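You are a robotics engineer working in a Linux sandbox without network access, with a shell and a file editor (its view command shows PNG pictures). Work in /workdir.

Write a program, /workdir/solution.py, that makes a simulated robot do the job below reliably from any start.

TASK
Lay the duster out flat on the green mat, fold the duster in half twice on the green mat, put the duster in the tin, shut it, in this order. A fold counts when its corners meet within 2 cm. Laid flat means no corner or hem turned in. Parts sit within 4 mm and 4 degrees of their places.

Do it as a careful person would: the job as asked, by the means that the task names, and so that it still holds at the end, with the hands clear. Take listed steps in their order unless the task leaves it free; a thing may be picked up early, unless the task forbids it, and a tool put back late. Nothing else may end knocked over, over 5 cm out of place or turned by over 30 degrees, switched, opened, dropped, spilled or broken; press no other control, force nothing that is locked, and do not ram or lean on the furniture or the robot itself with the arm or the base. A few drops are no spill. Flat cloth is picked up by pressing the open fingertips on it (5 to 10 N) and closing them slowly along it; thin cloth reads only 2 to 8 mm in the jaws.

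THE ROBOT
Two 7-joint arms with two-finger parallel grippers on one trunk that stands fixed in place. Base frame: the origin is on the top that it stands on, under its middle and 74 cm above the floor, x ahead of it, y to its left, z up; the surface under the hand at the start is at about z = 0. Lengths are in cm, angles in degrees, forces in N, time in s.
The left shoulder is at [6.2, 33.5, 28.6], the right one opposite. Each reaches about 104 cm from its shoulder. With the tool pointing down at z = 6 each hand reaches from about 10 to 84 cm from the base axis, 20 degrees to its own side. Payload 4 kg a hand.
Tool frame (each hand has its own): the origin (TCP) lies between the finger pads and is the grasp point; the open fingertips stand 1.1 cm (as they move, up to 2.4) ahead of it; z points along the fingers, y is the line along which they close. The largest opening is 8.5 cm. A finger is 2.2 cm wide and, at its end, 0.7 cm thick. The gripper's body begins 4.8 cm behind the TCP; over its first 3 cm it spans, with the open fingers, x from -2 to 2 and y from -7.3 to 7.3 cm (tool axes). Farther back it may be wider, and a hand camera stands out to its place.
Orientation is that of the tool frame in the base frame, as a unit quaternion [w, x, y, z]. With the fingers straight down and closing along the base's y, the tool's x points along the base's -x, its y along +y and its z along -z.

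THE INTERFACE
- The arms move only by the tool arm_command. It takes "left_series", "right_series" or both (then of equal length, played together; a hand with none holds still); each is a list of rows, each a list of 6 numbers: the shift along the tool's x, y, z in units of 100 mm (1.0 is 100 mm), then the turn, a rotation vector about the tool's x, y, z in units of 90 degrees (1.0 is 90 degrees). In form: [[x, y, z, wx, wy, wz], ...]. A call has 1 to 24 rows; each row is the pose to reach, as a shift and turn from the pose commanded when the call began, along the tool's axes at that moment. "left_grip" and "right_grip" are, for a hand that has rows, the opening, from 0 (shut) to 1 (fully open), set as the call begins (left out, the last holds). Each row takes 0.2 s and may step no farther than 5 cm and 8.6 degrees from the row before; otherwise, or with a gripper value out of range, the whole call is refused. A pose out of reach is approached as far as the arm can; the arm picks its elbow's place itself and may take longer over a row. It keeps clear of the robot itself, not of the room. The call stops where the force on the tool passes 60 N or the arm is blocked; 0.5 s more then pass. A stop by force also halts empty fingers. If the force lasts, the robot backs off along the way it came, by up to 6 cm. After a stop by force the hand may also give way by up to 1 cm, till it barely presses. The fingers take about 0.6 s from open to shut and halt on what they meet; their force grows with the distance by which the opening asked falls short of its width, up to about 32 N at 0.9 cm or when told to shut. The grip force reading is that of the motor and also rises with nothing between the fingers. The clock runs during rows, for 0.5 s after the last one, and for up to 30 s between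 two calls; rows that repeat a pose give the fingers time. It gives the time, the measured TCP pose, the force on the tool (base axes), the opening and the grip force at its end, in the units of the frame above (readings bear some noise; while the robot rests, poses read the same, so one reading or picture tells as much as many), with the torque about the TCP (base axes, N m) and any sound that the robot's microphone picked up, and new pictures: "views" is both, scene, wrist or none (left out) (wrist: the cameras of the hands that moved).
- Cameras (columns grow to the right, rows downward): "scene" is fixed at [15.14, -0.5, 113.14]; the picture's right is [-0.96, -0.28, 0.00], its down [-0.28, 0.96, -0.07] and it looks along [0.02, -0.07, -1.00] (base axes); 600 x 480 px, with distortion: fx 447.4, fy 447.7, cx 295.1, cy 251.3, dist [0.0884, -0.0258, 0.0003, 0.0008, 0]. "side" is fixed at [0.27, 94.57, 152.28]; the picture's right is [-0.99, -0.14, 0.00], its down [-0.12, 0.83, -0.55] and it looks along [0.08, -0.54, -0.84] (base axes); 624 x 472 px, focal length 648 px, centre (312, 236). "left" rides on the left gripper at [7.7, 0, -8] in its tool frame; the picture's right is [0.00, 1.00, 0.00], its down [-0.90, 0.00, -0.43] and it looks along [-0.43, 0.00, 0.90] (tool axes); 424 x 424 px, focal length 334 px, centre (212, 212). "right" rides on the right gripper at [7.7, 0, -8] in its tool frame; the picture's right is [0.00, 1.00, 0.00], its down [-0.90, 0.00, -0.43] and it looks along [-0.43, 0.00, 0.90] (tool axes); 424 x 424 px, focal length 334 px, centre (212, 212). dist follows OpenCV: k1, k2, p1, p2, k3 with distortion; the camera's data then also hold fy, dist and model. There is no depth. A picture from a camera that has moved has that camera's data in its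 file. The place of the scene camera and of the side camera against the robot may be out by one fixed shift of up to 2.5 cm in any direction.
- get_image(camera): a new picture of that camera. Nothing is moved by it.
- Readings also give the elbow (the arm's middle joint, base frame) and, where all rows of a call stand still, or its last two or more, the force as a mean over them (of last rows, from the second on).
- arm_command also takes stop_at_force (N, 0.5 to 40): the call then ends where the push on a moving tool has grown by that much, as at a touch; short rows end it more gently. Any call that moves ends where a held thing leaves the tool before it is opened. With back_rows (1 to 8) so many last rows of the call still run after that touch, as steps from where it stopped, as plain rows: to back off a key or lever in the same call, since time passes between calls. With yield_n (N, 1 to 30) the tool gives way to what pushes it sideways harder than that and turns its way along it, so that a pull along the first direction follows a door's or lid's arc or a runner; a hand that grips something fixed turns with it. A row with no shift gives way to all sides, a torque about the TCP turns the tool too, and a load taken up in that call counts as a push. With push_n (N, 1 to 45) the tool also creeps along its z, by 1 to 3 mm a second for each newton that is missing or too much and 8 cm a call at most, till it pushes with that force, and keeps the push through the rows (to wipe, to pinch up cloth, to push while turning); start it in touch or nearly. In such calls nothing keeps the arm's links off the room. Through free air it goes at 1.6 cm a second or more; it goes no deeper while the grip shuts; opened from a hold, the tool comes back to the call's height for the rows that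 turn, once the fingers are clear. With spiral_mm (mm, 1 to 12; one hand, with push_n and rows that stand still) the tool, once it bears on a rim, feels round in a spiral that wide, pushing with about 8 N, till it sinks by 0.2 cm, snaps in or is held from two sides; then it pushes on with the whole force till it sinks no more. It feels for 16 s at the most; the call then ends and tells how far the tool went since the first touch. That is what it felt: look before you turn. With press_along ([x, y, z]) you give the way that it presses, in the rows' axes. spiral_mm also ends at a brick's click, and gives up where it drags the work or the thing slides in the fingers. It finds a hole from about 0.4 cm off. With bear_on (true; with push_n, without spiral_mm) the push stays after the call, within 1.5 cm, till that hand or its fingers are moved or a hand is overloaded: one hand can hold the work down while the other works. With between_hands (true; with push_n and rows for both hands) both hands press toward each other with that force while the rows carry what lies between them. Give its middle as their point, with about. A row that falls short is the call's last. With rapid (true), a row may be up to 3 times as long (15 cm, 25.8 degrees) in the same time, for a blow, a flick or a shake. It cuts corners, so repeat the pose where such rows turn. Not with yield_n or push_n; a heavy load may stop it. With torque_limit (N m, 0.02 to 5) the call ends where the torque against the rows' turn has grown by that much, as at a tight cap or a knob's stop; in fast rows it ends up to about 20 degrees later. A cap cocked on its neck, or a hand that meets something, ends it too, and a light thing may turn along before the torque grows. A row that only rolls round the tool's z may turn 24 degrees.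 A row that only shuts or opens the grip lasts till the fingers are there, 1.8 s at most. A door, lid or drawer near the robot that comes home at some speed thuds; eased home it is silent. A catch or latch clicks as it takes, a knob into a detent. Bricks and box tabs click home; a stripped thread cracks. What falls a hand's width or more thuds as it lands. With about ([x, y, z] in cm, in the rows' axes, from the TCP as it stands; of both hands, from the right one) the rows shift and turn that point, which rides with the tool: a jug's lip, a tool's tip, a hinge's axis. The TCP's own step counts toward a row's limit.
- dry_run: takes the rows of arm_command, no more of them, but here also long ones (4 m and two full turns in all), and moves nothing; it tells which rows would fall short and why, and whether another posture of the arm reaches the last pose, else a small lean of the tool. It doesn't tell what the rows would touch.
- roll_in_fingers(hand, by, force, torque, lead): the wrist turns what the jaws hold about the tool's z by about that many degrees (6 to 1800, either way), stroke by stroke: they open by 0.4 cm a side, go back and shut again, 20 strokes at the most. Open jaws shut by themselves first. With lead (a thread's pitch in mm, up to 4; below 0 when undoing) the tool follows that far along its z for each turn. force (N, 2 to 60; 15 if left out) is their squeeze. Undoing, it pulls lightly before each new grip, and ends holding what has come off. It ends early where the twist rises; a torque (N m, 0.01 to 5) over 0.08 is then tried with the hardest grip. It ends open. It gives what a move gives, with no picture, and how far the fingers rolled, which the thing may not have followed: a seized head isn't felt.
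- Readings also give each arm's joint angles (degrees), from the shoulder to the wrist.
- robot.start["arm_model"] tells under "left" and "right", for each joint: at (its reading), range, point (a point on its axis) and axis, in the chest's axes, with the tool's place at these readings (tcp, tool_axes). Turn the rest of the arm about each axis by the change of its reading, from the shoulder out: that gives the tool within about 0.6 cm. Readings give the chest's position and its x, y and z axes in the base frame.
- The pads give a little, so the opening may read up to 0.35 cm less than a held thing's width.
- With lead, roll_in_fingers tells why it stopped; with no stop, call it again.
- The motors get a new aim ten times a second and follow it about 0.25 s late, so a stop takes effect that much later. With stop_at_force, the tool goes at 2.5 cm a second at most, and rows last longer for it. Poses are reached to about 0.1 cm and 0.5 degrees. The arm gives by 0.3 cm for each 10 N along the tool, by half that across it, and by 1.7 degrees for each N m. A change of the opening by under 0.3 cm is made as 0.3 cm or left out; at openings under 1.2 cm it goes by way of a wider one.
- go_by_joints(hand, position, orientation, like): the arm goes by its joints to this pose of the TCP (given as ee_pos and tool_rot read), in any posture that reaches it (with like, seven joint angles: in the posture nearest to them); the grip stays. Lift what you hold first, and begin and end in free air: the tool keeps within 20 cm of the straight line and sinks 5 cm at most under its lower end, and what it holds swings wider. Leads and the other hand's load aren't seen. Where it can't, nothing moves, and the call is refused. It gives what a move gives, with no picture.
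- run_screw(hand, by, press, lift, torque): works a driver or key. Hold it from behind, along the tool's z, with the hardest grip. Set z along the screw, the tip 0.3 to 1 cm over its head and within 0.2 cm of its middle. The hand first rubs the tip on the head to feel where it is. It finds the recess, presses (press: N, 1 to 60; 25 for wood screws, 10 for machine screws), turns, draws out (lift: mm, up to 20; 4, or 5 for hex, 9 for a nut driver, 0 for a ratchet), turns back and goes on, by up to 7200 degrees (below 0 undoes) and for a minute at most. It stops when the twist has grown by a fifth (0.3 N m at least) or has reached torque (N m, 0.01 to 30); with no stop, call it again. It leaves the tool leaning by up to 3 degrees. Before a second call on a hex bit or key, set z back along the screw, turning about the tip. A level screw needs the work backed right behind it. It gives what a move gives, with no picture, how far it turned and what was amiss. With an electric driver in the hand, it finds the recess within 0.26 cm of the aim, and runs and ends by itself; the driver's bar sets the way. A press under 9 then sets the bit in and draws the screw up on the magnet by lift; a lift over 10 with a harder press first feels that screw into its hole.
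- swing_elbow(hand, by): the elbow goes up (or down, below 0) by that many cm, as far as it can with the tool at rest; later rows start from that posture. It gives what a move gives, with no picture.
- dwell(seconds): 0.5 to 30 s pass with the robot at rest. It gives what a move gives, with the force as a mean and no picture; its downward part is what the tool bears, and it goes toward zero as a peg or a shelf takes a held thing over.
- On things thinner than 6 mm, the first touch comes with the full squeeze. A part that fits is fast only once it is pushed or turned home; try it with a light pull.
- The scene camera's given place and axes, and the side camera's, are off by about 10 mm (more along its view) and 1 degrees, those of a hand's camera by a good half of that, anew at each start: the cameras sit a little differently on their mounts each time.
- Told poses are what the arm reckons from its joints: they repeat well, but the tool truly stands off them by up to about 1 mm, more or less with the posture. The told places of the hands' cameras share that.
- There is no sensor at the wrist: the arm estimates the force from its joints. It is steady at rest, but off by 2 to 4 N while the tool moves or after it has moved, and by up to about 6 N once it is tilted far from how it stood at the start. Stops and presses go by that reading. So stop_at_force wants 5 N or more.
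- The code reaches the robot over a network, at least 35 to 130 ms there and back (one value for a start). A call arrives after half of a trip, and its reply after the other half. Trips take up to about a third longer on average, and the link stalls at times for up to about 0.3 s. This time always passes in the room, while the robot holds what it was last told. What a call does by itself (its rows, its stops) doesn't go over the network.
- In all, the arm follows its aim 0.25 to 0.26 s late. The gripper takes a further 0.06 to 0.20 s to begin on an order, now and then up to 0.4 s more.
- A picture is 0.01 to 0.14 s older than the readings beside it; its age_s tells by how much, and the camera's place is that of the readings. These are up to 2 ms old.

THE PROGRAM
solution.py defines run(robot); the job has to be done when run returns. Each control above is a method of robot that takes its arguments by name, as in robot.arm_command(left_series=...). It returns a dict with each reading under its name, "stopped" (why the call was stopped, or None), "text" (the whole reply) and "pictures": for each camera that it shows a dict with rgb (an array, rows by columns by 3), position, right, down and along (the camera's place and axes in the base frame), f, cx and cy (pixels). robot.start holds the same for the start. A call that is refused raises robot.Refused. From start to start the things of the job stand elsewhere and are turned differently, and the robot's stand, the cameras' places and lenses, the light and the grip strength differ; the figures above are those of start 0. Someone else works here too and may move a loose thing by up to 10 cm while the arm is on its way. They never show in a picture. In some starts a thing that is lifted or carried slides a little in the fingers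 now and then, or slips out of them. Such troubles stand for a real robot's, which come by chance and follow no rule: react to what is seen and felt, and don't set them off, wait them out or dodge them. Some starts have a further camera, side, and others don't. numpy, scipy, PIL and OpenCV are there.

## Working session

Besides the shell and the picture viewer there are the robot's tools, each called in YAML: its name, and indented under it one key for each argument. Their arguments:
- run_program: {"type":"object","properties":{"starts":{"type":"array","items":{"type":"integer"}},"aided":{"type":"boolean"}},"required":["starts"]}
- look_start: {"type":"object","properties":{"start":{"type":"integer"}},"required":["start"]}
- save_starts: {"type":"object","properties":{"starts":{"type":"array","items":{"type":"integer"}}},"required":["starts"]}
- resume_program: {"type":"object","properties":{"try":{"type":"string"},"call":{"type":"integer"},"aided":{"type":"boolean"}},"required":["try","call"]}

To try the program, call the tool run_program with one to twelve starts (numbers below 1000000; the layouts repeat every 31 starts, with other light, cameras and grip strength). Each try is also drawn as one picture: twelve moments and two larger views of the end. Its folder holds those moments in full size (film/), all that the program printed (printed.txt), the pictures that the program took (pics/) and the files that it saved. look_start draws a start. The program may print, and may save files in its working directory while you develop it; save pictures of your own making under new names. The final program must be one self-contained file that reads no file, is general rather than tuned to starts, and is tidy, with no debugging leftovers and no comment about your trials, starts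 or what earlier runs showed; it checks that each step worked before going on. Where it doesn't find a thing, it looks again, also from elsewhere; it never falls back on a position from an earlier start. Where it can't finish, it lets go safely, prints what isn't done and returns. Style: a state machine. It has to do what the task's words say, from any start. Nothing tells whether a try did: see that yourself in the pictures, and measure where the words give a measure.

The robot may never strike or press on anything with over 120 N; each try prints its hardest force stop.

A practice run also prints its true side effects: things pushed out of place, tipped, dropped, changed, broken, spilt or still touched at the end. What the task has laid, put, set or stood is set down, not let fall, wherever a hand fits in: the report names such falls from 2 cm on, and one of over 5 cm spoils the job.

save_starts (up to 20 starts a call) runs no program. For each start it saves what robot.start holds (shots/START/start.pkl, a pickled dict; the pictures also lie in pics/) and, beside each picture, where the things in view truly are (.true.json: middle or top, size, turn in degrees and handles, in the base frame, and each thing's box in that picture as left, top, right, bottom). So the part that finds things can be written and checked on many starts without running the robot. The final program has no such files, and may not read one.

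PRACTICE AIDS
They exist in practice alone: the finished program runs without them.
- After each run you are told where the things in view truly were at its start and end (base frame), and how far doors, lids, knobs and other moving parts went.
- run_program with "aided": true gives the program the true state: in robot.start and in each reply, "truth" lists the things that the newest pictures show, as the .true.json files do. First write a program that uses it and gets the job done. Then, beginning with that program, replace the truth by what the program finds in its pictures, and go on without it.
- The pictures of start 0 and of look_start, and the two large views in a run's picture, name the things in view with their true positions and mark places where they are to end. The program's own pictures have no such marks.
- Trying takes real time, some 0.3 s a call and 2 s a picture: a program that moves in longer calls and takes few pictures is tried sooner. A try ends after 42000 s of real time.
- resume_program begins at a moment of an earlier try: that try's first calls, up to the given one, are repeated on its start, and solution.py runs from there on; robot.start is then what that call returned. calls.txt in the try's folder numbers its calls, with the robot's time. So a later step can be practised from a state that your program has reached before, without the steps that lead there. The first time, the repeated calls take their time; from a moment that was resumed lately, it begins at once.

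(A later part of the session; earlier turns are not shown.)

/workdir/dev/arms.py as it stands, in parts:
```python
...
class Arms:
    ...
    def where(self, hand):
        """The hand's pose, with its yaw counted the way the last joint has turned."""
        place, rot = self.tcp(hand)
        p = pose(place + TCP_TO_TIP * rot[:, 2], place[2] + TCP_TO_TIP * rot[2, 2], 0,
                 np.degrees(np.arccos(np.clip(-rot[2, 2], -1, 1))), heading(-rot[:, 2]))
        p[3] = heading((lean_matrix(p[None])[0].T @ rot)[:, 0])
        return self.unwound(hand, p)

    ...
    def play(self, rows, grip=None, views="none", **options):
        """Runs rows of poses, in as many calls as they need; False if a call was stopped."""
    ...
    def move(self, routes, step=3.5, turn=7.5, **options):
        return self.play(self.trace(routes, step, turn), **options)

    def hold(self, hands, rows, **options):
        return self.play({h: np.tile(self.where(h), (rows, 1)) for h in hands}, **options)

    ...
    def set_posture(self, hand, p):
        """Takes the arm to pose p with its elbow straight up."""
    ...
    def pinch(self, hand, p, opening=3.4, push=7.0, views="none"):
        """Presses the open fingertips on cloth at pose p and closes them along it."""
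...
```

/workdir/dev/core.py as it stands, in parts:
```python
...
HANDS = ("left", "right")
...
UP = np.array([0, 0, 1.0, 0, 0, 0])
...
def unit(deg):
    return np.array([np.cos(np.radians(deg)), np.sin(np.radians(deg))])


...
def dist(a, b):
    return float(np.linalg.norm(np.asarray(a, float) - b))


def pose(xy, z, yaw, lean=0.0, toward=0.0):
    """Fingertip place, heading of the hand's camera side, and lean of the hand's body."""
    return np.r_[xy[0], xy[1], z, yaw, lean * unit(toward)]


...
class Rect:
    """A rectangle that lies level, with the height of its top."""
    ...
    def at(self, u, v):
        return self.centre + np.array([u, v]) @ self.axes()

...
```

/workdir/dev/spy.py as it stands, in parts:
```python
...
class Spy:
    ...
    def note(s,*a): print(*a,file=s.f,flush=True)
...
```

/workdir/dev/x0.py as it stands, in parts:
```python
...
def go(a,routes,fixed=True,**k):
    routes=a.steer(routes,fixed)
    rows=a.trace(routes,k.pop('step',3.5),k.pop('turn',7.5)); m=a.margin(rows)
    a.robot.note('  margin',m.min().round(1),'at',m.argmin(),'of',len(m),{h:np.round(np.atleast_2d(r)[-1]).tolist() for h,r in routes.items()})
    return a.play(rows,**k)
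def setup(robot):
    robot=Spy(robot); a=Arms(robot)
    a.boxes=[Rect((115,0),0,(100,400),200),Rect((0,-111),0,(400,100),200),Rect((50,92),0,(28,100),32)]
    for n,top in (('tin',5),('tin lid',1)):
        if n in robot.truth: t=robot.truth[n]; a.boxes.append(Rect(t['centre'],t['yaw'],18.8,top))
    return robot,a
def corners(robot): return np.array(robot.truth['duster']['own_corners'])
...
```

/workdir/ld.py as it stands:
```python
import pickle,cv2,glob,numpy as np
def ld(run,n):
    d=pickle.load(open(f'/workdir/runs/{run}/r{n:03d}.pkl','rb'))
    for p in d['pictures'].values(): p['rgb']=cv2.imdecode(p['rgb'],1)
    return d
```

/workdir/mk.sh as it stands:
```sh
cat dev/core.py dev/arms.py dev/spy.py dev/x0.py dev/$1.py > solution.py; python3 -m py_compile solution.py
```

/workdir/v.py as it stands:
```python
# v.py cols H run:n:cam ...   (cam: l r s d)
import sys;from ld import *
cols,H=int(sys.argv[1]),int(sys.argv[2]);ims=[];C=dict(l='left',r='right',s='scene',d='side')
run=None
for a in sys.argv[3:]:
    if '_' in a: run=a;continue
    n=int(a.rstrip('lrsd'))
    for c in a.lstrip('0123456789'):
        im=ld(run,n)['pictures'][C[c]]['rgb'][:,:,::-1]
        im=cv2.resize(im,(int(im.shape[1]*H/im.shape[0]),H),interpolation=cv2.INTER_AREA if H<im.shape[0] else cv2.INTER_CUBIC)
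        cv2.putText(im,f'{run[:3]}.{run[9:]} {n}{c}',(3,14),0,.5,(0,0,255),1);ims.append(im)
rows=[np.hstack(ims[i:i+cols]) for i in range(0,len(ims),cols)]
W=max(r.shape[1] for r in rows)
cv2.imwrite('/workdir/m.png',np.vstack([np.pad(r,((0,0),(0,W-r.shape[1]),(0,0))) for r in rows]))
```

View /workdir/m.png

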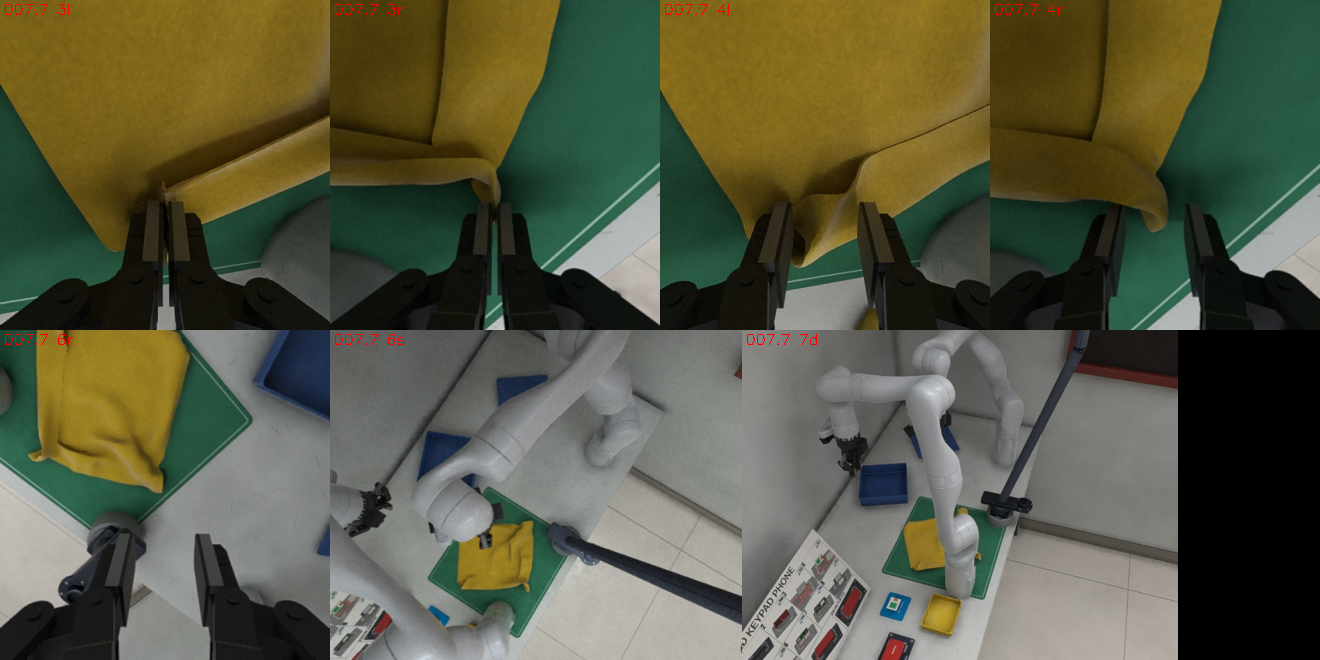

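```bash
cd /workdir; python3 - <<'EOF'
from ld import *
a=ld('007_start7',6)['pictures']['right']['rgb'][:230,20:260,::-1]
a=cv2.resize(a,(626,600),interpolation=cv2.INTER_CUBIC)
d=ld('007_start7',2)['pictures']
b=[cv2.resize(d[h]['rgb'][:,:,::-1],(600,600),interpolation=cv2.INTER_CUBIC) for h in ('left','right')]
cv2.imwrite('m.png',np.clip(np.hstack([a]+b)*1.4,0,255).astype(np.uint8))
EOF
```

```text
(no output)
```

View /workdir/m.png

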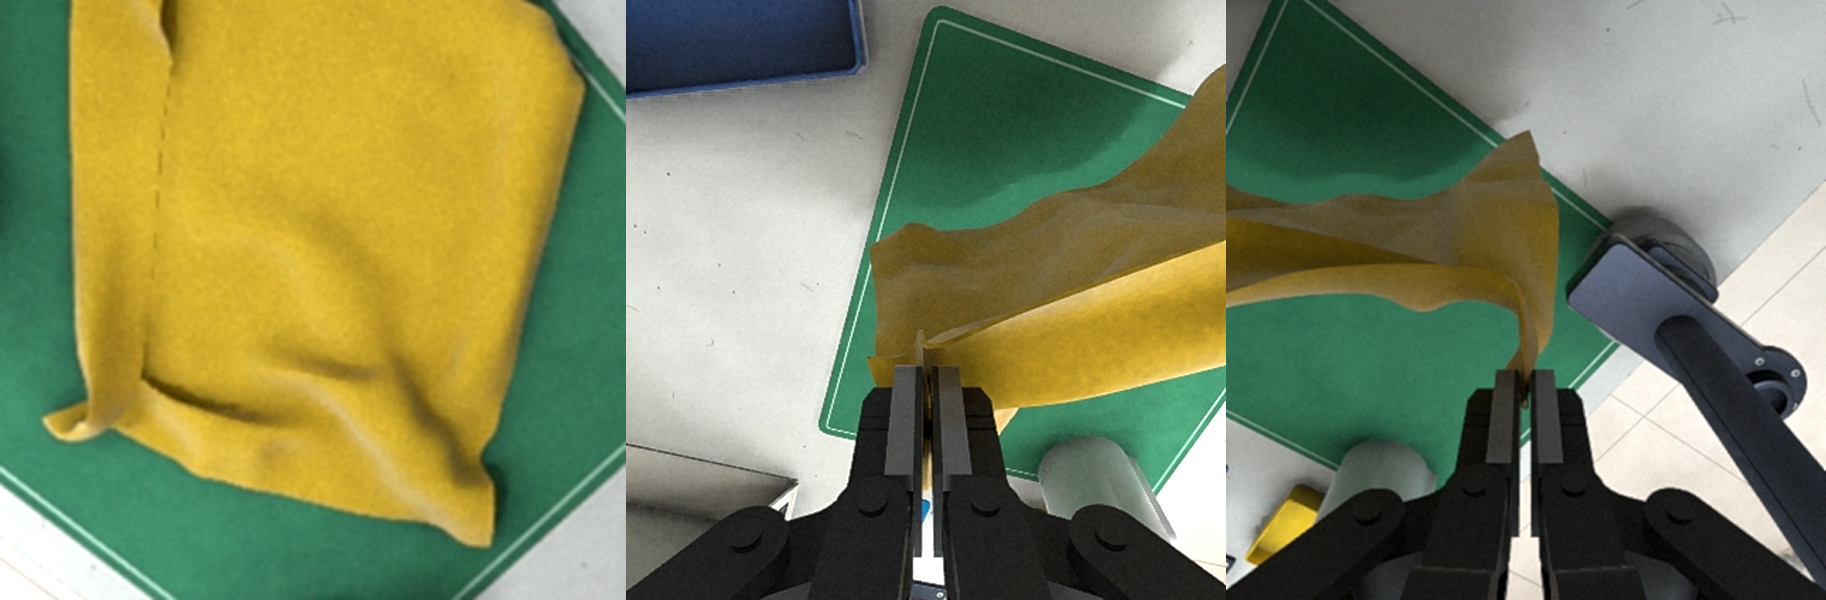

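```bash
cd /workdir; cat >> dev/x0.py <<'EOF'
import os
def startno(): return int(os.getcwd().split('start')[-1])
def stretch(a,most,step=0.2):
    l,r=a.where('left'),a.where('right'); d=l[:2]-r[:2]; n=np.linalg.norm(d); e=np.r_[d/n*(most-n)/2,0,0,0,0]
    a.move({'left':l+e,'right':r-e},step=step,stop_at_force=5)
    n=dist(a.where('left')[:2],a.where('right')[:2]); a.robot.note('span',n); return n
EOF
cat > dev/e1.py <<'EOF'
def run(robot):
    robot,a=setup(robot); k=startno()//31
    straddle=k%2==0; flip=k>=2
    c=corners(robot)
    a.set_posture('right',pose([40,-30],28,90))
    g={};op=2.4 if straddle else 2.6
    for h,i,b in (('right',2,76),('left',3,-107)):
        xy=c[i,:2]+(1.7 if straddle else 0.7)*unit(b)
        if h=='right': g[h]=pose(xy,0,70,32,70) if straddle else pose(xy,0,0,36,0)
        else: g[h]=pose(xy,0,b+180,10,b+180) if straddle else pose(xy,0,b+90,10,b+90)
    for h in ('left','right') if not straddle else ('right','left'):
        go(a,{h:[g[h]+UP*20,g[h]+UP*5]},grip={h:op})
        robot.note('held',a.pinch(h,g[h],op,views='wrist'))
        if h=='right' and straddle: go(a,{h:pose(g[h][:2]+[4,1],4,70,34,20)})
    T=Rect((16.2,15.6),25,25)
    yl=g['left'][3]+(25+(135 if not flip else 225)+107)*0+(-60); yr=g['right'][3]-60
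    go(a,{'left':[a.where('left')+UP*8+[3,0,0,0,0,0],pose([30,8],31,yl)],'right':[a.where('right')+UP*8+[4,2,0,0,0,0],pose([12,0],31,yr)]},views='wrist')
    n=stretch(a,25); a.hold(HANDS,2,views='wrist')
    w={h:a.where(h) for h in HANDS}
    a.play({h:np.array([w[h]+UP*z for z in (10,10,-2,-2,10,10,-2,-2,0,0,0,0)]) for h in HANDS},rapid=True,views='wrist')
    sg=1 if flip else -1; n-=0.3
    P=lambda v,z:{'left':pose(T.at(n/2,sg*v),z,yl),'right':pose(T.at(-n/2,sg*v),z,yr)}
    W=lambda L:{h:[P(*w)[h] for w in L] for h in HANDS}
    go(a,W([(-13,28)]),False,step=2.5); a.hold(HANDS,3,views='wrist')
    go(a,W([(-13,25),(-7,21.5),(0,14),(8,5),(11.2,1.0)]),False,step=2,views='wrist')
    a.hold(HANDS,2,grip={'left':3,'right':3},views='wrist')
    go(a,{h:a.where(h)+UP*12+[1,-1,0,0,0,0] for h in HANDS},False)
    go(a,{'left':pose([45,25],30,0),'right':pose([24,17],32,20,-12,20)},views='both',grip={'right':8.5})
EOF
sh mk.sh e1
```

```text
(no output)
```

run_program:
  starts: [3,34,65,96]
  aided: true

```text
start 3: the program ran to its end; ended at 77 s after 25 calls; force stops 0; side effects: none; picture: runs/008_start3/film.png
truly, at the start (base frame, cm): duster middle [9.8, -16.3, 1.7], its own corners [[6.0, -12.4, 0.1], [7.4, -27.2, 0.3], [13.6, -26.5, 0.1], [16.1, -3.4, 0.2]], 40% lying open; green mat top [15.0, 17.0, 0.2], turned -90.0 degrees; tin top [40.0, -9.5, 0.4], turned 107.0 degrees; tin middle [40.0, -9.5, 2.5], turned 107.0 degrees; tin lid middle [31.8, -34.5, 1.8], turned 77.0 degrees
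truly, at the end (base frame, cm): duster middle [9.3, 16.2, 1.6], its own corners [[9.3, 9.8, 0.8], [-1.0, 21.1, 0.3], [11.3, -0.7, 1.1], [0.9, 20.4, 0.3]], 29% lying open; green mat top [15.0, 17.0, 0.2], turned -90.0 degrees; tin top [40.0, -9.5, 0.4], turned 107.0 degrees; tin middle [40.0, -9.5, 2.5], turned 107.0 degrees; tin lid middle [31.8, -34.5, 1.8], turned 77.0 degrees; new screen middle [24.0, 46.5, 1.3], turned -90.0 degrees; screen rest middle [23.5, 46.5, 0.6], turned -90.0 degrees

start 34: the program ran to its end; ended at 67 s after 24 calls; force stops 0; side effects: none; picture: runs/008_start34/film.png
truly, at the start (base frame, cm): duster middle [9.8, -16.3, 1.7], its own corners [[6.0, -12.4, 0.1], [7.4, -27.2, 0.3], [13.6, -26.5, 0.1], [16.1, -3.4, 0.2]], 40% lying open; green mat top [15.0, 17.0, 0.2], turned -90.0 degrees; tin top [40.0, -9.5, 0.4], turned 107.0 degrees; tin middle [40.0, -9.5, 2.5], turned 107.0 degrees; tin lid middle [31.8, -34.5, 1.8], turned 77.0 degrees
truly, at the end (base frame, cm): duster middle [24.7, 25.0, 1.2], its own corners [[23.0, 34.2, 0.3], [28.1, 17.1, 0.5], [24.1, 25.7, 0.4], [31.6, 12.6, 0.3]], 31% lying open; green mat top [15.0, 17.0, 0.2], turned -90.0 degrees; tin top [40.0, -9.5, 0.4], turned 107.0 degrees; tin middle [40.0, -9.5, 2.5], turned 107.0 degrees; tin lid middle [31.8, -34.5, 1.8], turned 77.0 degrees; new screen middle [24.0, 46.5, 1.3], turned -90.0 degrees; screen rest middle [23.5, 46.5, 0.6], turned -90.0 degrees

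start 65: the program ran to its end; ended at 95 s after 29 calls; force stops 0; side effects: none; picture: runs/008_start65/film.png
truly, at the start (base frame, cm): duster middle [9.8, -16.3, 1.7], its own corners [[6.0, -12.4, 0.1], [7.4, -27.2, 0.3], [13.6, -26.5, 0.1], [16.1, -3.4, 0.2]], 40% lying open; green mat top [15.0, 17.0, 0.2], turned -90.0 degrees; tin top [40.0, -9.5, 0.4], turned 107.0 degrees; tin middle [40.0, -9.5, 2.5], turned 107.0 degrees; tin lid middle [31.8, -34.5, 1.8], turned 77.0 degrees
truly, at the end (base frame, cm): duster middle [9.8, -16.2, 1.6], its own corners [[6.0, -12.4, 0.1], [7.4, -27.3, 0.2], [13.3, -26.9, 0.1], [16.3, -2.6, 0.2]], 40% lying open; green mat top [15.0, 17.0, 0.2], turned -90.0 degrees; tin top [40.0, -9.5, 0.4], turned 107.0 degrees; tin middle [40.0, -9.5, 2.5], turned 107.0 degrees; tin lid middle [31.8, -34.5, 1.8], turned 77.0 degrees; new screen middle [24.0, 46.5, 1.3], turned -90.0 degrees; screen rest middle [23.5, 46.5, 0.6], turned -90.0 degrees

start 96: the program ran to its end; ended at 66 s after 22 calls; force stops 0; side effects: pc cloth is still touched; picture: runs/008_start96/film.png
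truly, at the start (base frame, cm): duster middle [9.8, -16.3, 1.7], its own corners [[6.0, -12.4, 0.1], [7.4, -27.2, 0.3], [13.6, -26.5, 0.1], [16.1, -3.4, 0.2]], 40% lying open; green mat top [15.0, 17.0, 0.2], turned -90.0 degrees; tin top [40.0, -9.5, 0.4], turned 107.0 degrees; tin middle [40.0, -9.5, 2.5], turned 107.0 degrees; tin lid middle [31.8, -34.5, 1.8], turned 77.0 degrees
truly, at the end (base frame, cm): duster middle [24.0, 20.7, 13.4], its own corners [[18.6, 14.2, 1.5], [19.3, 19.6, 6.4], [22.2, 21.2, 32.9], [25.6, 20.3, 7.5]], 11% lying open; green mat top [15.0, 17.0, 0.2], turned -90.0 degrees; tin top [40.0, -9.5, 0.4], turned 107.0 degrees; tin middle [40.0, -9.5, 2.5], turned 107.0 degrees; tin lid middle [31.8, -34.5, 1.8], turned 77.0 degrees; new screen middle [24.0, 46.5, 1.3], turned -90.0 degrees; screen rest middle [23.5, 46.5, 0.6], turned -90.0 degrees
```

```bash
cd /workdir; cat > lg.py <<'EOF'
# compact log: lg.py run from to
import sys,re
L=open(f'/workdir/runs/{sys.argv[1]}/log.txt').read().split('\n');a,b=int(sys.argv[2]),int(sys.argv[3]);n=0;out=''
for l in L:
    m=re.match(r'(\d+) \w+ t=(\S+) real=\d+ (\{.*?\})(.*)',l)
    if m:
        n=int(m[1])
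        if a<=n<=b:
            o=re.sub(r"'views': '\w+',? ?|'position.*\]|[{}']",'',m[3]);o=re.sub(r'(\.\d\d)\d+',r'\1',o)
            out+=f"\n{n} t{m[2]} {o} "+('STOP' if 'stopped in' in m[4] and 'force on the tool ch' in m[4] else m[4].strip()[:150])
    elif a<=n<=b:
        if re.match(r'    [lr] ',l): out+=' |'+re.sub(r',| q .*','',l.strip()) if len(sys.argv)<5 else ' |'+l.strip().replace(',','')
        elif l.startswith('  margin'): out+=' M'+l.split()[1]
        elif l.startswith('    T'): out+='\n   '+l.strip().replace(',','')
        else: out+=' # '+l
print(out)
EOF
for s in 3 34 65 96; do python3 lg.py 008_start$s 3 17 | grep -e right_grip:.0.0 -e left_grip:.0.0 -e held -e span -e reach -e leaves -e 'stopped'; done; python3 v.py 8 235 008_start3 $(cd runs/008_start3; ls r0*.pkl | sed 's/r0*//;s/.pkl//' | sed -n 2,5p | paste -d '' - <(printf 'r\nr\nl\nl\n')) 008_start34 $(cd runs/008_start34; ls r0*.pkl | sed 's/r0*//;s/.pkl//' | sed -n 2,5p | paste -d '' - <(printf 'l\nl\nr\nr\n')) 008_start65 $(cd runs/008_start65; ls r0*.pkl | sed 's/r0*//;s/.pkl//' | sed -n 2,5p | paste -d '' - <(printf 'r\nr\nl\nl\n')) 008_start96 $(cd runs/008_start96; ls r0*.pkl | sed 's/r0*//;s/.pkl//' | sed -n 2,5p | paste -d '' - <(printf 'l\nl\nr\nr\n'))
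```

```text
6 t23.6 right_grip: 0.0, push_n: 8.5  |r [14.51 -23.73 2.77] F [2.5 -0.8 7.2] w 0.16 27.3
   T [[6.0 -12.4 0.1] [7.4 -27.3 0.3] [14.0 -26.7 0.9] [16.1 -3.4 0.2]] top 5.2 open 0.39 # held True M2.5
14 t43.9 left_grip: 0.0, push_n: 6.5  |l [15.71 -4.75 2.64] F [1.0 1.0 6.7] w 0.0 27.0
   T [[6.0 -12.3 0.1] [7.2 -27.5 0.4] [17.7 -25.5 3.0] [16.1 -3.4 0.0]] top 5.2 open 0.4 # held False M1.9
16 t52.7 stop_at_force: 5  |l [32.48 8.93 33.11] F [0.6 0.0 1.6] w 0.0 26.1 |r [9.59 -1.0 33.28] F [2.4 0.2 -1.9] w 0.16 27.9 # span 24.937574911425443
7 t19.0 left_grip: 0.0, push_n: 6.4  |l [16.31 -4.33 2.6] F [0.1 -1.5 6.0] w 0.16 27.7
   T [[6.1 -12.3 0.1] [7.4 -27.2 0.3] [13.7 -26.5 0.1] [15.9 -4.1 0.1]] top 5.1 open 0.4 # held True M2.8
12 t30.6 right_grip: 0.0, push_n: 3.7  |r [15.11 -25.83 2.71] F [0.3 0.4 2.8] w 0.0 22.4
   T [[6.1 -12.3 0.1] [7.1 -27.5 0.4] [13.6 -26.1 0.1] [15.9 -4.1 0.1]] top 5.1 open 0.4 # held False M1.9
14 t39.3 stop_at_force: 5  |l [32.39 9.01 33.19] F [-0.3 0.7 -0.9] w 0.07 27.5 |r [9.51 -0.92 32.91] F [-0.4 -0.1 -1.3] w 0.0 22.1 # span 24.928406886078527
6 t23.9 right_grip: 0.0, push_n: 8.2  |r [14.45 -23.71 2.76] F [1.8 -1.2 7.3] w 0.0 35.2
   T [[6.0 -12.4 0.1] [7.4 -27.3 0.3] [14.3 -26.9 0.1] [16.1 -3.4 0.2]] top 5.2 open 0.39 # held False M3.0
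14 t43.6 left_grip: 0.0, push_n: 9.4  |l [15.77 -4.8 2.65] F [-1.6 1.0 9.8] w 0.0 34.7
   T [[6.0 -12.4 0.1] [7.4 -27.3 0.2] [13.3 -26.9 0.1] [16.2 -3.5 0.0]] top 5.1 open 0.39 # held False M1.9
16 t52.4 stop_at_force: 5  |l [32.41 8.99 33.12] F [-0.8 -0.7 0.4] w 0.0 34.5 |r [9.59 -1.06 33.3] F [0.6 -2.5 -1.5] w 0.0 34.4 # span 24.937772662963397
7 t26.5 left_grip: 0.0, push_n: 5.9  |l [16.28 -4.36 2.65] F [-0.2 -0.9 6.1] w 0.08 43.6
   T [[6.1 -12.4 0.1] [7.4 -27.2 0.3] [13.6 -26.5 0.1] [15.9 -4.3 0.4]] top 5.1 open 0.4 # held False M2.8
12 t37.9 right_grip: 0.0, push_n: 8.3  |r [15.14 -25.87 2.75] F [1.5 0.8 8.0] w 0.16 43.8
   T [[6.1 -12.3 0.1] [7.3 -27.4 0.2] [13.6 -25.8 0.9] [15.9 -4.2 0.4]] top 5.1 open 0.4 # held True M1.9
13 t43.1  stopped in row 21 (left hand): the held thing left the tool; the commanded pose is now the measured one |l [30.02 7.96 33.29] F [-0.9 0.7 -1.4] w 0.0 35.8 |r [11.82 0.02 33.03] F [-0.6 0.3 -2.0] w 0.0 34.7
14 t45.7 stop_at_force: 5 STOP |l [31.41 8.54 33.28] F [-0.6 0.4 -0.9] w 0.0 35.3 |r [10.45 -0.63 32.99] F [-0.9 -0.6 -1.2] w 0.0 35.1 # span 22.867576839388594
```

View /workdir/m.png

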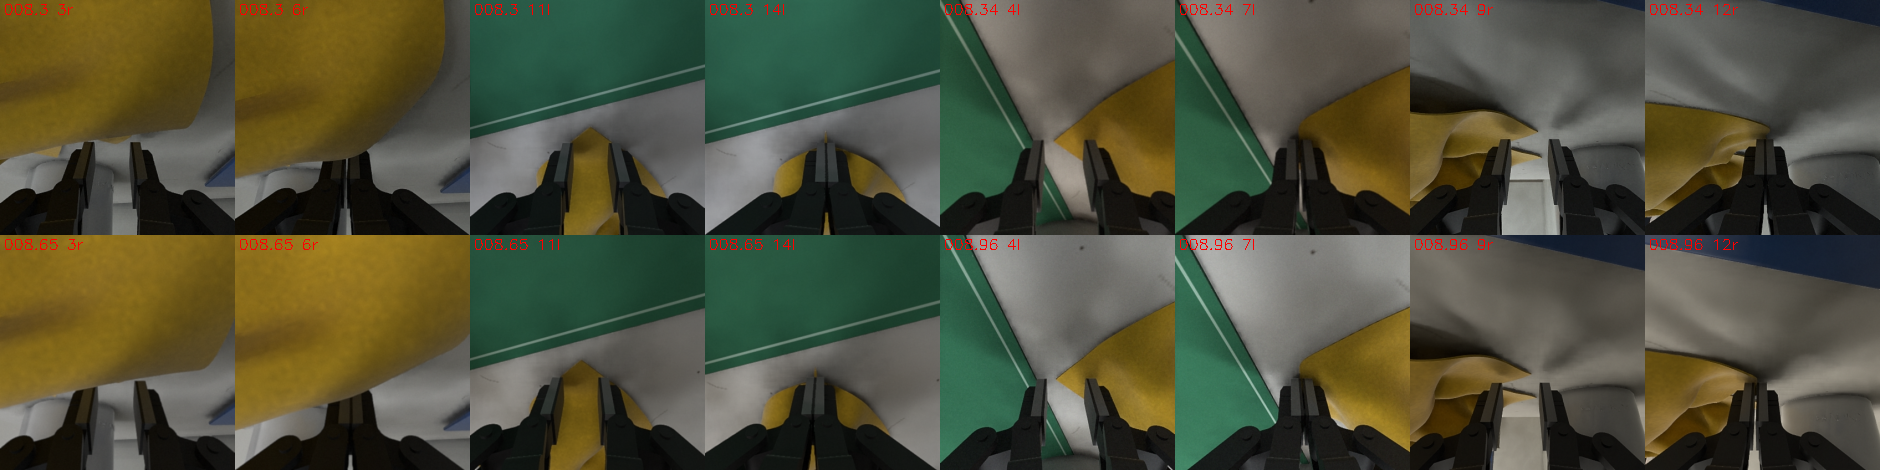

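```bash
cd /workdir; ls; ls dev runs; cat mk.sh; cat dev/core.py
```

```text
__pycache__
common.py
dev
ld.py
lg.py
m.png
m0.png
m1.png
m2.png
mk.sh
mon.py
pics
runs
shots
show.py
show2.py
solution.py
start0
t1.py
t2.py
v.py
dev:
arms.py
core.py
e1.py
e2.py
lib0.py
spy.py
x0.py

runs:
003_start3
004_start3
005_start0
005_start16
005_start2
005_start3
006_start3
006_start7
007_start7
008_start3
008_start34
008_start65
008_start96
cat dev/core.py dev/arms.py dev/spy.py dev/x0.py dev/$1.py > solution.py; python3 -m py_compile solution.py
import numpy as np
import cv2
from scipy.optimize import least_squares
from scipy.spatial.transform import Rotation as Rot

# ---------------------------------------------------------------- geometry

HANDS = ("left", "right")
OTHER = {"left": "right", "right": "left"}
SHOULDER = {"left": np.array([6.0, 33.0, 28.6]), "right": np.array([6.0, -33.0, 28.6])}
UPPER_ARM, FOREARM, WRIST_TO_TCP = 42.1, 31.5, 31.0
TCP_TO_TIP = 2.3
FULL_OPENING = 8.5
SAFE_GAP = 2.5
UP = np.array([0, 0, 1.0, 0, 0, 0])

# Balls that enclose the hand: x, y, z in the tool frame, and radius.
HAND_BALLS = np.array([
    [0, 1.8, 0.6, 1.3], [0, -1.8, 0.6, 1.3], [0, 2.4, -2.2, 1.7], [0, -2.4, -2.2, 1.7],
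    [0, 4.6, -6.3, 2.5], [0, -4.6, -6.3, 2.5], [0, 0, -11, 4.4], [-4.2, 0, -10.5, 2.6],
    [7.9, 0, -9.3, 2.2], [4.8, 2.6, -15, 2.7], [4.8, -2.6, -15, 2.7],
    [0, 0, -17.5, 4.3], [0, 0, -24, 4.3], [0, 0, -31, 5.5]])

# The robot's fixed parts as rods: one end, other end, radius.
FIXED_RODS = [((6, 33, 0), (6, 33, 16), 4.8), ((6, -33, 0), (6, -33, 16), 4.8),
              ((6, 33, 16), (6, 33, 29), 6.2), ((6, -33, 16), (6, -33, 29), 6.2),
              ((0, 0, -1), (0, 0, 0), 5.6), ((3.6, 0, 11), (-8, 0, 11), 3.7),
              ((0, 0, 12), (-16, 0, 74), 2.8)]


def unit(deg):
    return np.array([np.cos(np.radians(deg)), np.sin(np.radians(deg))])


def heading(v):
    return np.degrees(np.arctan2(v[1], v[0]))


def nearest(angle, to, period=360):
    return to + (angle - to + period / 2) % period - period / 2


def dist(a, b):
    return float(np.linalg.norm(np.asarray(a, float) - b))


def pose(xy, z, yaw, lean=0.0, toward=0.0):
    """Fingertip place, heading of the hand's camera side, and lean of the hand's body."""
    return np.r_[xy[0], xy[1], z, yaw, lean * unit(toward)]


def lean_matrix(p):
    return Rot.from_rotvec(np.c_[-p[:, 5], p[:, 4], np.zeros(len(p))], degrees=True).as_matrix()


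def frames(poses):
    """TCP places and tool rotations of poses."""
    p = np.atleast_2d(poses)
    turn = Rot.from_euler("z", p[:, 3:4], degrees=True).as_matrix() * [1, -1, -1]
    rot = lean_matrix(p) @ turn
    return p[:, :3] - TCP_TO_TIP * rot[:, :, 2], rot


def posture(hand, poses):
    """Elbow-up joint angles (degrees, signs of the left arm), elbows and wrists of poses."""
    tcp, rot = frames(poses)
    wrist = tcp - WRIST_TO_TCP * rot[:, :, 2]
    v = wrist - SHOULDER[hand]
    span = np.linalg.norm(v, axis=1)
    swing = np.arctan2(v[:, 1], v[:, 0])
    bend = np.arccos(np.clip((span**2 - UPPER_ARM**2 - FOREARM**2) / (2 * UPPER_ARM * FOREARM), -1, 1))
    lift = np.arccos(v[:, 2] / span) - np.arctan2(FOREARM * np.sin(bend), UPPER_ARM + FOREARM * np.cos(bend))
    upper = Rot.from_euler("ZY", np.c_[swing, lift]).as_matrix()[:, :, 2]
    m = Rot.from_euler("ZY", np.c_[swing, lift + bend]).as_matrix().transpose(0, 2, 1) @ (rot * [-1, -1, 1])
    angles = np.c_[-swing, lift, 0 * lift, bend, np.arctan2(m[:, 1, 2], m[:, 0, 2]),
                   np.arccos(np.clip(m[:, 2, 2], -1, 1)), np.arctan2(m[:, 2, 1], -m[:, 2, 0])]
    return np.degrees(angles), SHOULDER[hand] + UPPER_ARM * upper, wrist


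def joint_margin(hand, poses):
    """Degrees left to the nearest joint limit or awkward posture."""
    q = posture(hand, poses)[0]
    return np.min([143 - q[:, 3], q[:, 3] - 15, q[:, 5] - 8, 114 - q[:, 5],
                   170 - abs(q[:, 6]), 110 - abs(q[:, 4])], axis=0)


def arm_balls(hand, poses, elbow=None):
    """Centres (pose, ball, xyz) and radii of balls round the hand, forearm and upper arm."""
    tcp, rot = frames(poses)
    _, guess, wrist = posture(hand, poses)
    elbow = guess if elbow is None else np.atleast_2d(elbow)
    parts = [tcp[:, None] + np.einsum("nij,bj->nbi", rot, HAND_BALLS[:, :3]),
             np.stack([wrist + (elbow - wrist) * t for t in (0.25, 0.5, 0.75, 1)], 1),
             np.stack([elbow + (SHOULDER[hand] - elbow) * t for t in (0.2, 0.4, 0.6)], 1)]
    return np.concatenate(parts, 1), np.r_[HAND_BALLS[:, 3], 4.5, 4.5, 5.5, 6.5, 6.0, 5.5, 5.5]


def rod_distance(points, a, b):
    a, ab = np.asarray(a, float), np.subtract(b, a)
    t = np.clip((points - a) @ ab / (ab @ ab), 0, 1)
    return np.linalg.norm(points - a - t[..., None] * ab, axis=-1)


def ball_gap(first, second):
    (a, ra), (b, rb) = first, second
    gaps = np.linalg.norm(a[:, :, None] - b[:, None], axis=-1) - ra[:, None] - rb
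    return gaps.min(axis=(1, 2))


class Rect:
    """A rectangle that lies level, with the height of its top."""

    def __init__(self, centre, yaw, size, top=0.0):
        self.centre, self.yaw, self.top = np.array(centre[:2], float), float(yaw), top
        self.size = np.broadcast_to(np.asarray(size, float), 2)

    def axes(self):
        return np.array([unit(self.yaw), unit(self.yaw + 90)])

    def at(self, u, v):
        return self.centre + np.array([u, v]) @ self.axes()

    def corners(self):
        return np.array([self.at(*(self.size / 2 * s)) for s in ((1, 1), (-1, 1), (-1, -1), (1, -1))])

    def outside(self, xy):
        """Signed distance of points from the outline, below zero inside."""
        d = abs((np.asarray(xy)[..., :2] - self.centre) @ self.axes().T) - self.size / 2
        return np.linalg.norm(np.maximum(d, 0), axis=-1) + np.minimum(d.max(axis=-1), 0)

    def gap(self, points):
        return np.hypot(np.maximum(self.outside(points), 0), np.maximum(points[..., 2] - self.top, 0))


def clearance(hand, poses, boxes=()):
    """Smallest gap of the arm to the table, the robot's fixed parts, its own upper arm and boxes."""
    centres, radii = arm_balls(hand, poses)
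    n = len(HAND_BALLS)
    gaps = [(centres[:, 2:, 2] - radii[2:]).min(1) + 1.0,
            ball_gap((centres[:, :n - 1], radii[:n - 1]), (centres[:, -3:], radii[-3:]))]
    gaps += [(rod_distance(centres[:, :-2], a, b) - r - radii[:-2]).min(1) for a, b, r in FIXED_RODS]
    gaps += [(box.gap(centres) - radii).min(1) for box in boxes]
    return np.min(gaps, axis=0)


def room_for(hand, poses, boxes, other):
    """Gap (cm) of poses to everything, the other arm's balls included; joint limits count as gaps."""
    return np.min([clearance(hand, poses, boxes), 1 + joint_margin(hand, poses) / 3,
                   ball_gap(arm_balls(hand, poses), other)], axis=0)


SWERVES = np.array([(0, 0, 0, yaw, x, y) for yaw in (0, -25, 25, -50, 50) for x in range(-40, 41, 8)
                    for y in range(-40, 41, 8) if np.hypot(x, y) <= 42], float)
SWERVE_SCALE = np.array([1, 1, 1, 45, 22, 22])


def swerve(hand, poses, boxes, other, fixed_end):
    """Leans and turns the hand along a fingertip path as little as keeps the arm clear."""
    steps = SWERVES / SWERVE_SCALE
    own = (steps**2).sum(1)
    change = 6 * ((steps[:, None] - steps)**2).sum(-1)
    cost, came_from = np.where(own == 0, 0, np.inf), []
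    for i in range(1, len(poses)):
        room = room_for(hand, poses[i] + SWERVES, boxes, (other[0][[min(i, len(other[0]) - 1)]], other[1]))
        total = cost[:, None] + change
        came_from.append(total.argmin(0))
        cost = total.min(0) + own + 3 * np.maximum(SAFE_GAP - room, 0)**2
    chosen = [own.argmin() if fixed_end else cost.argmin()]
    for back in came_from[::-1]:
        chosen.append(back[chosen[-1]])
    return poses + SWERVES[chosen[::-1]]
```

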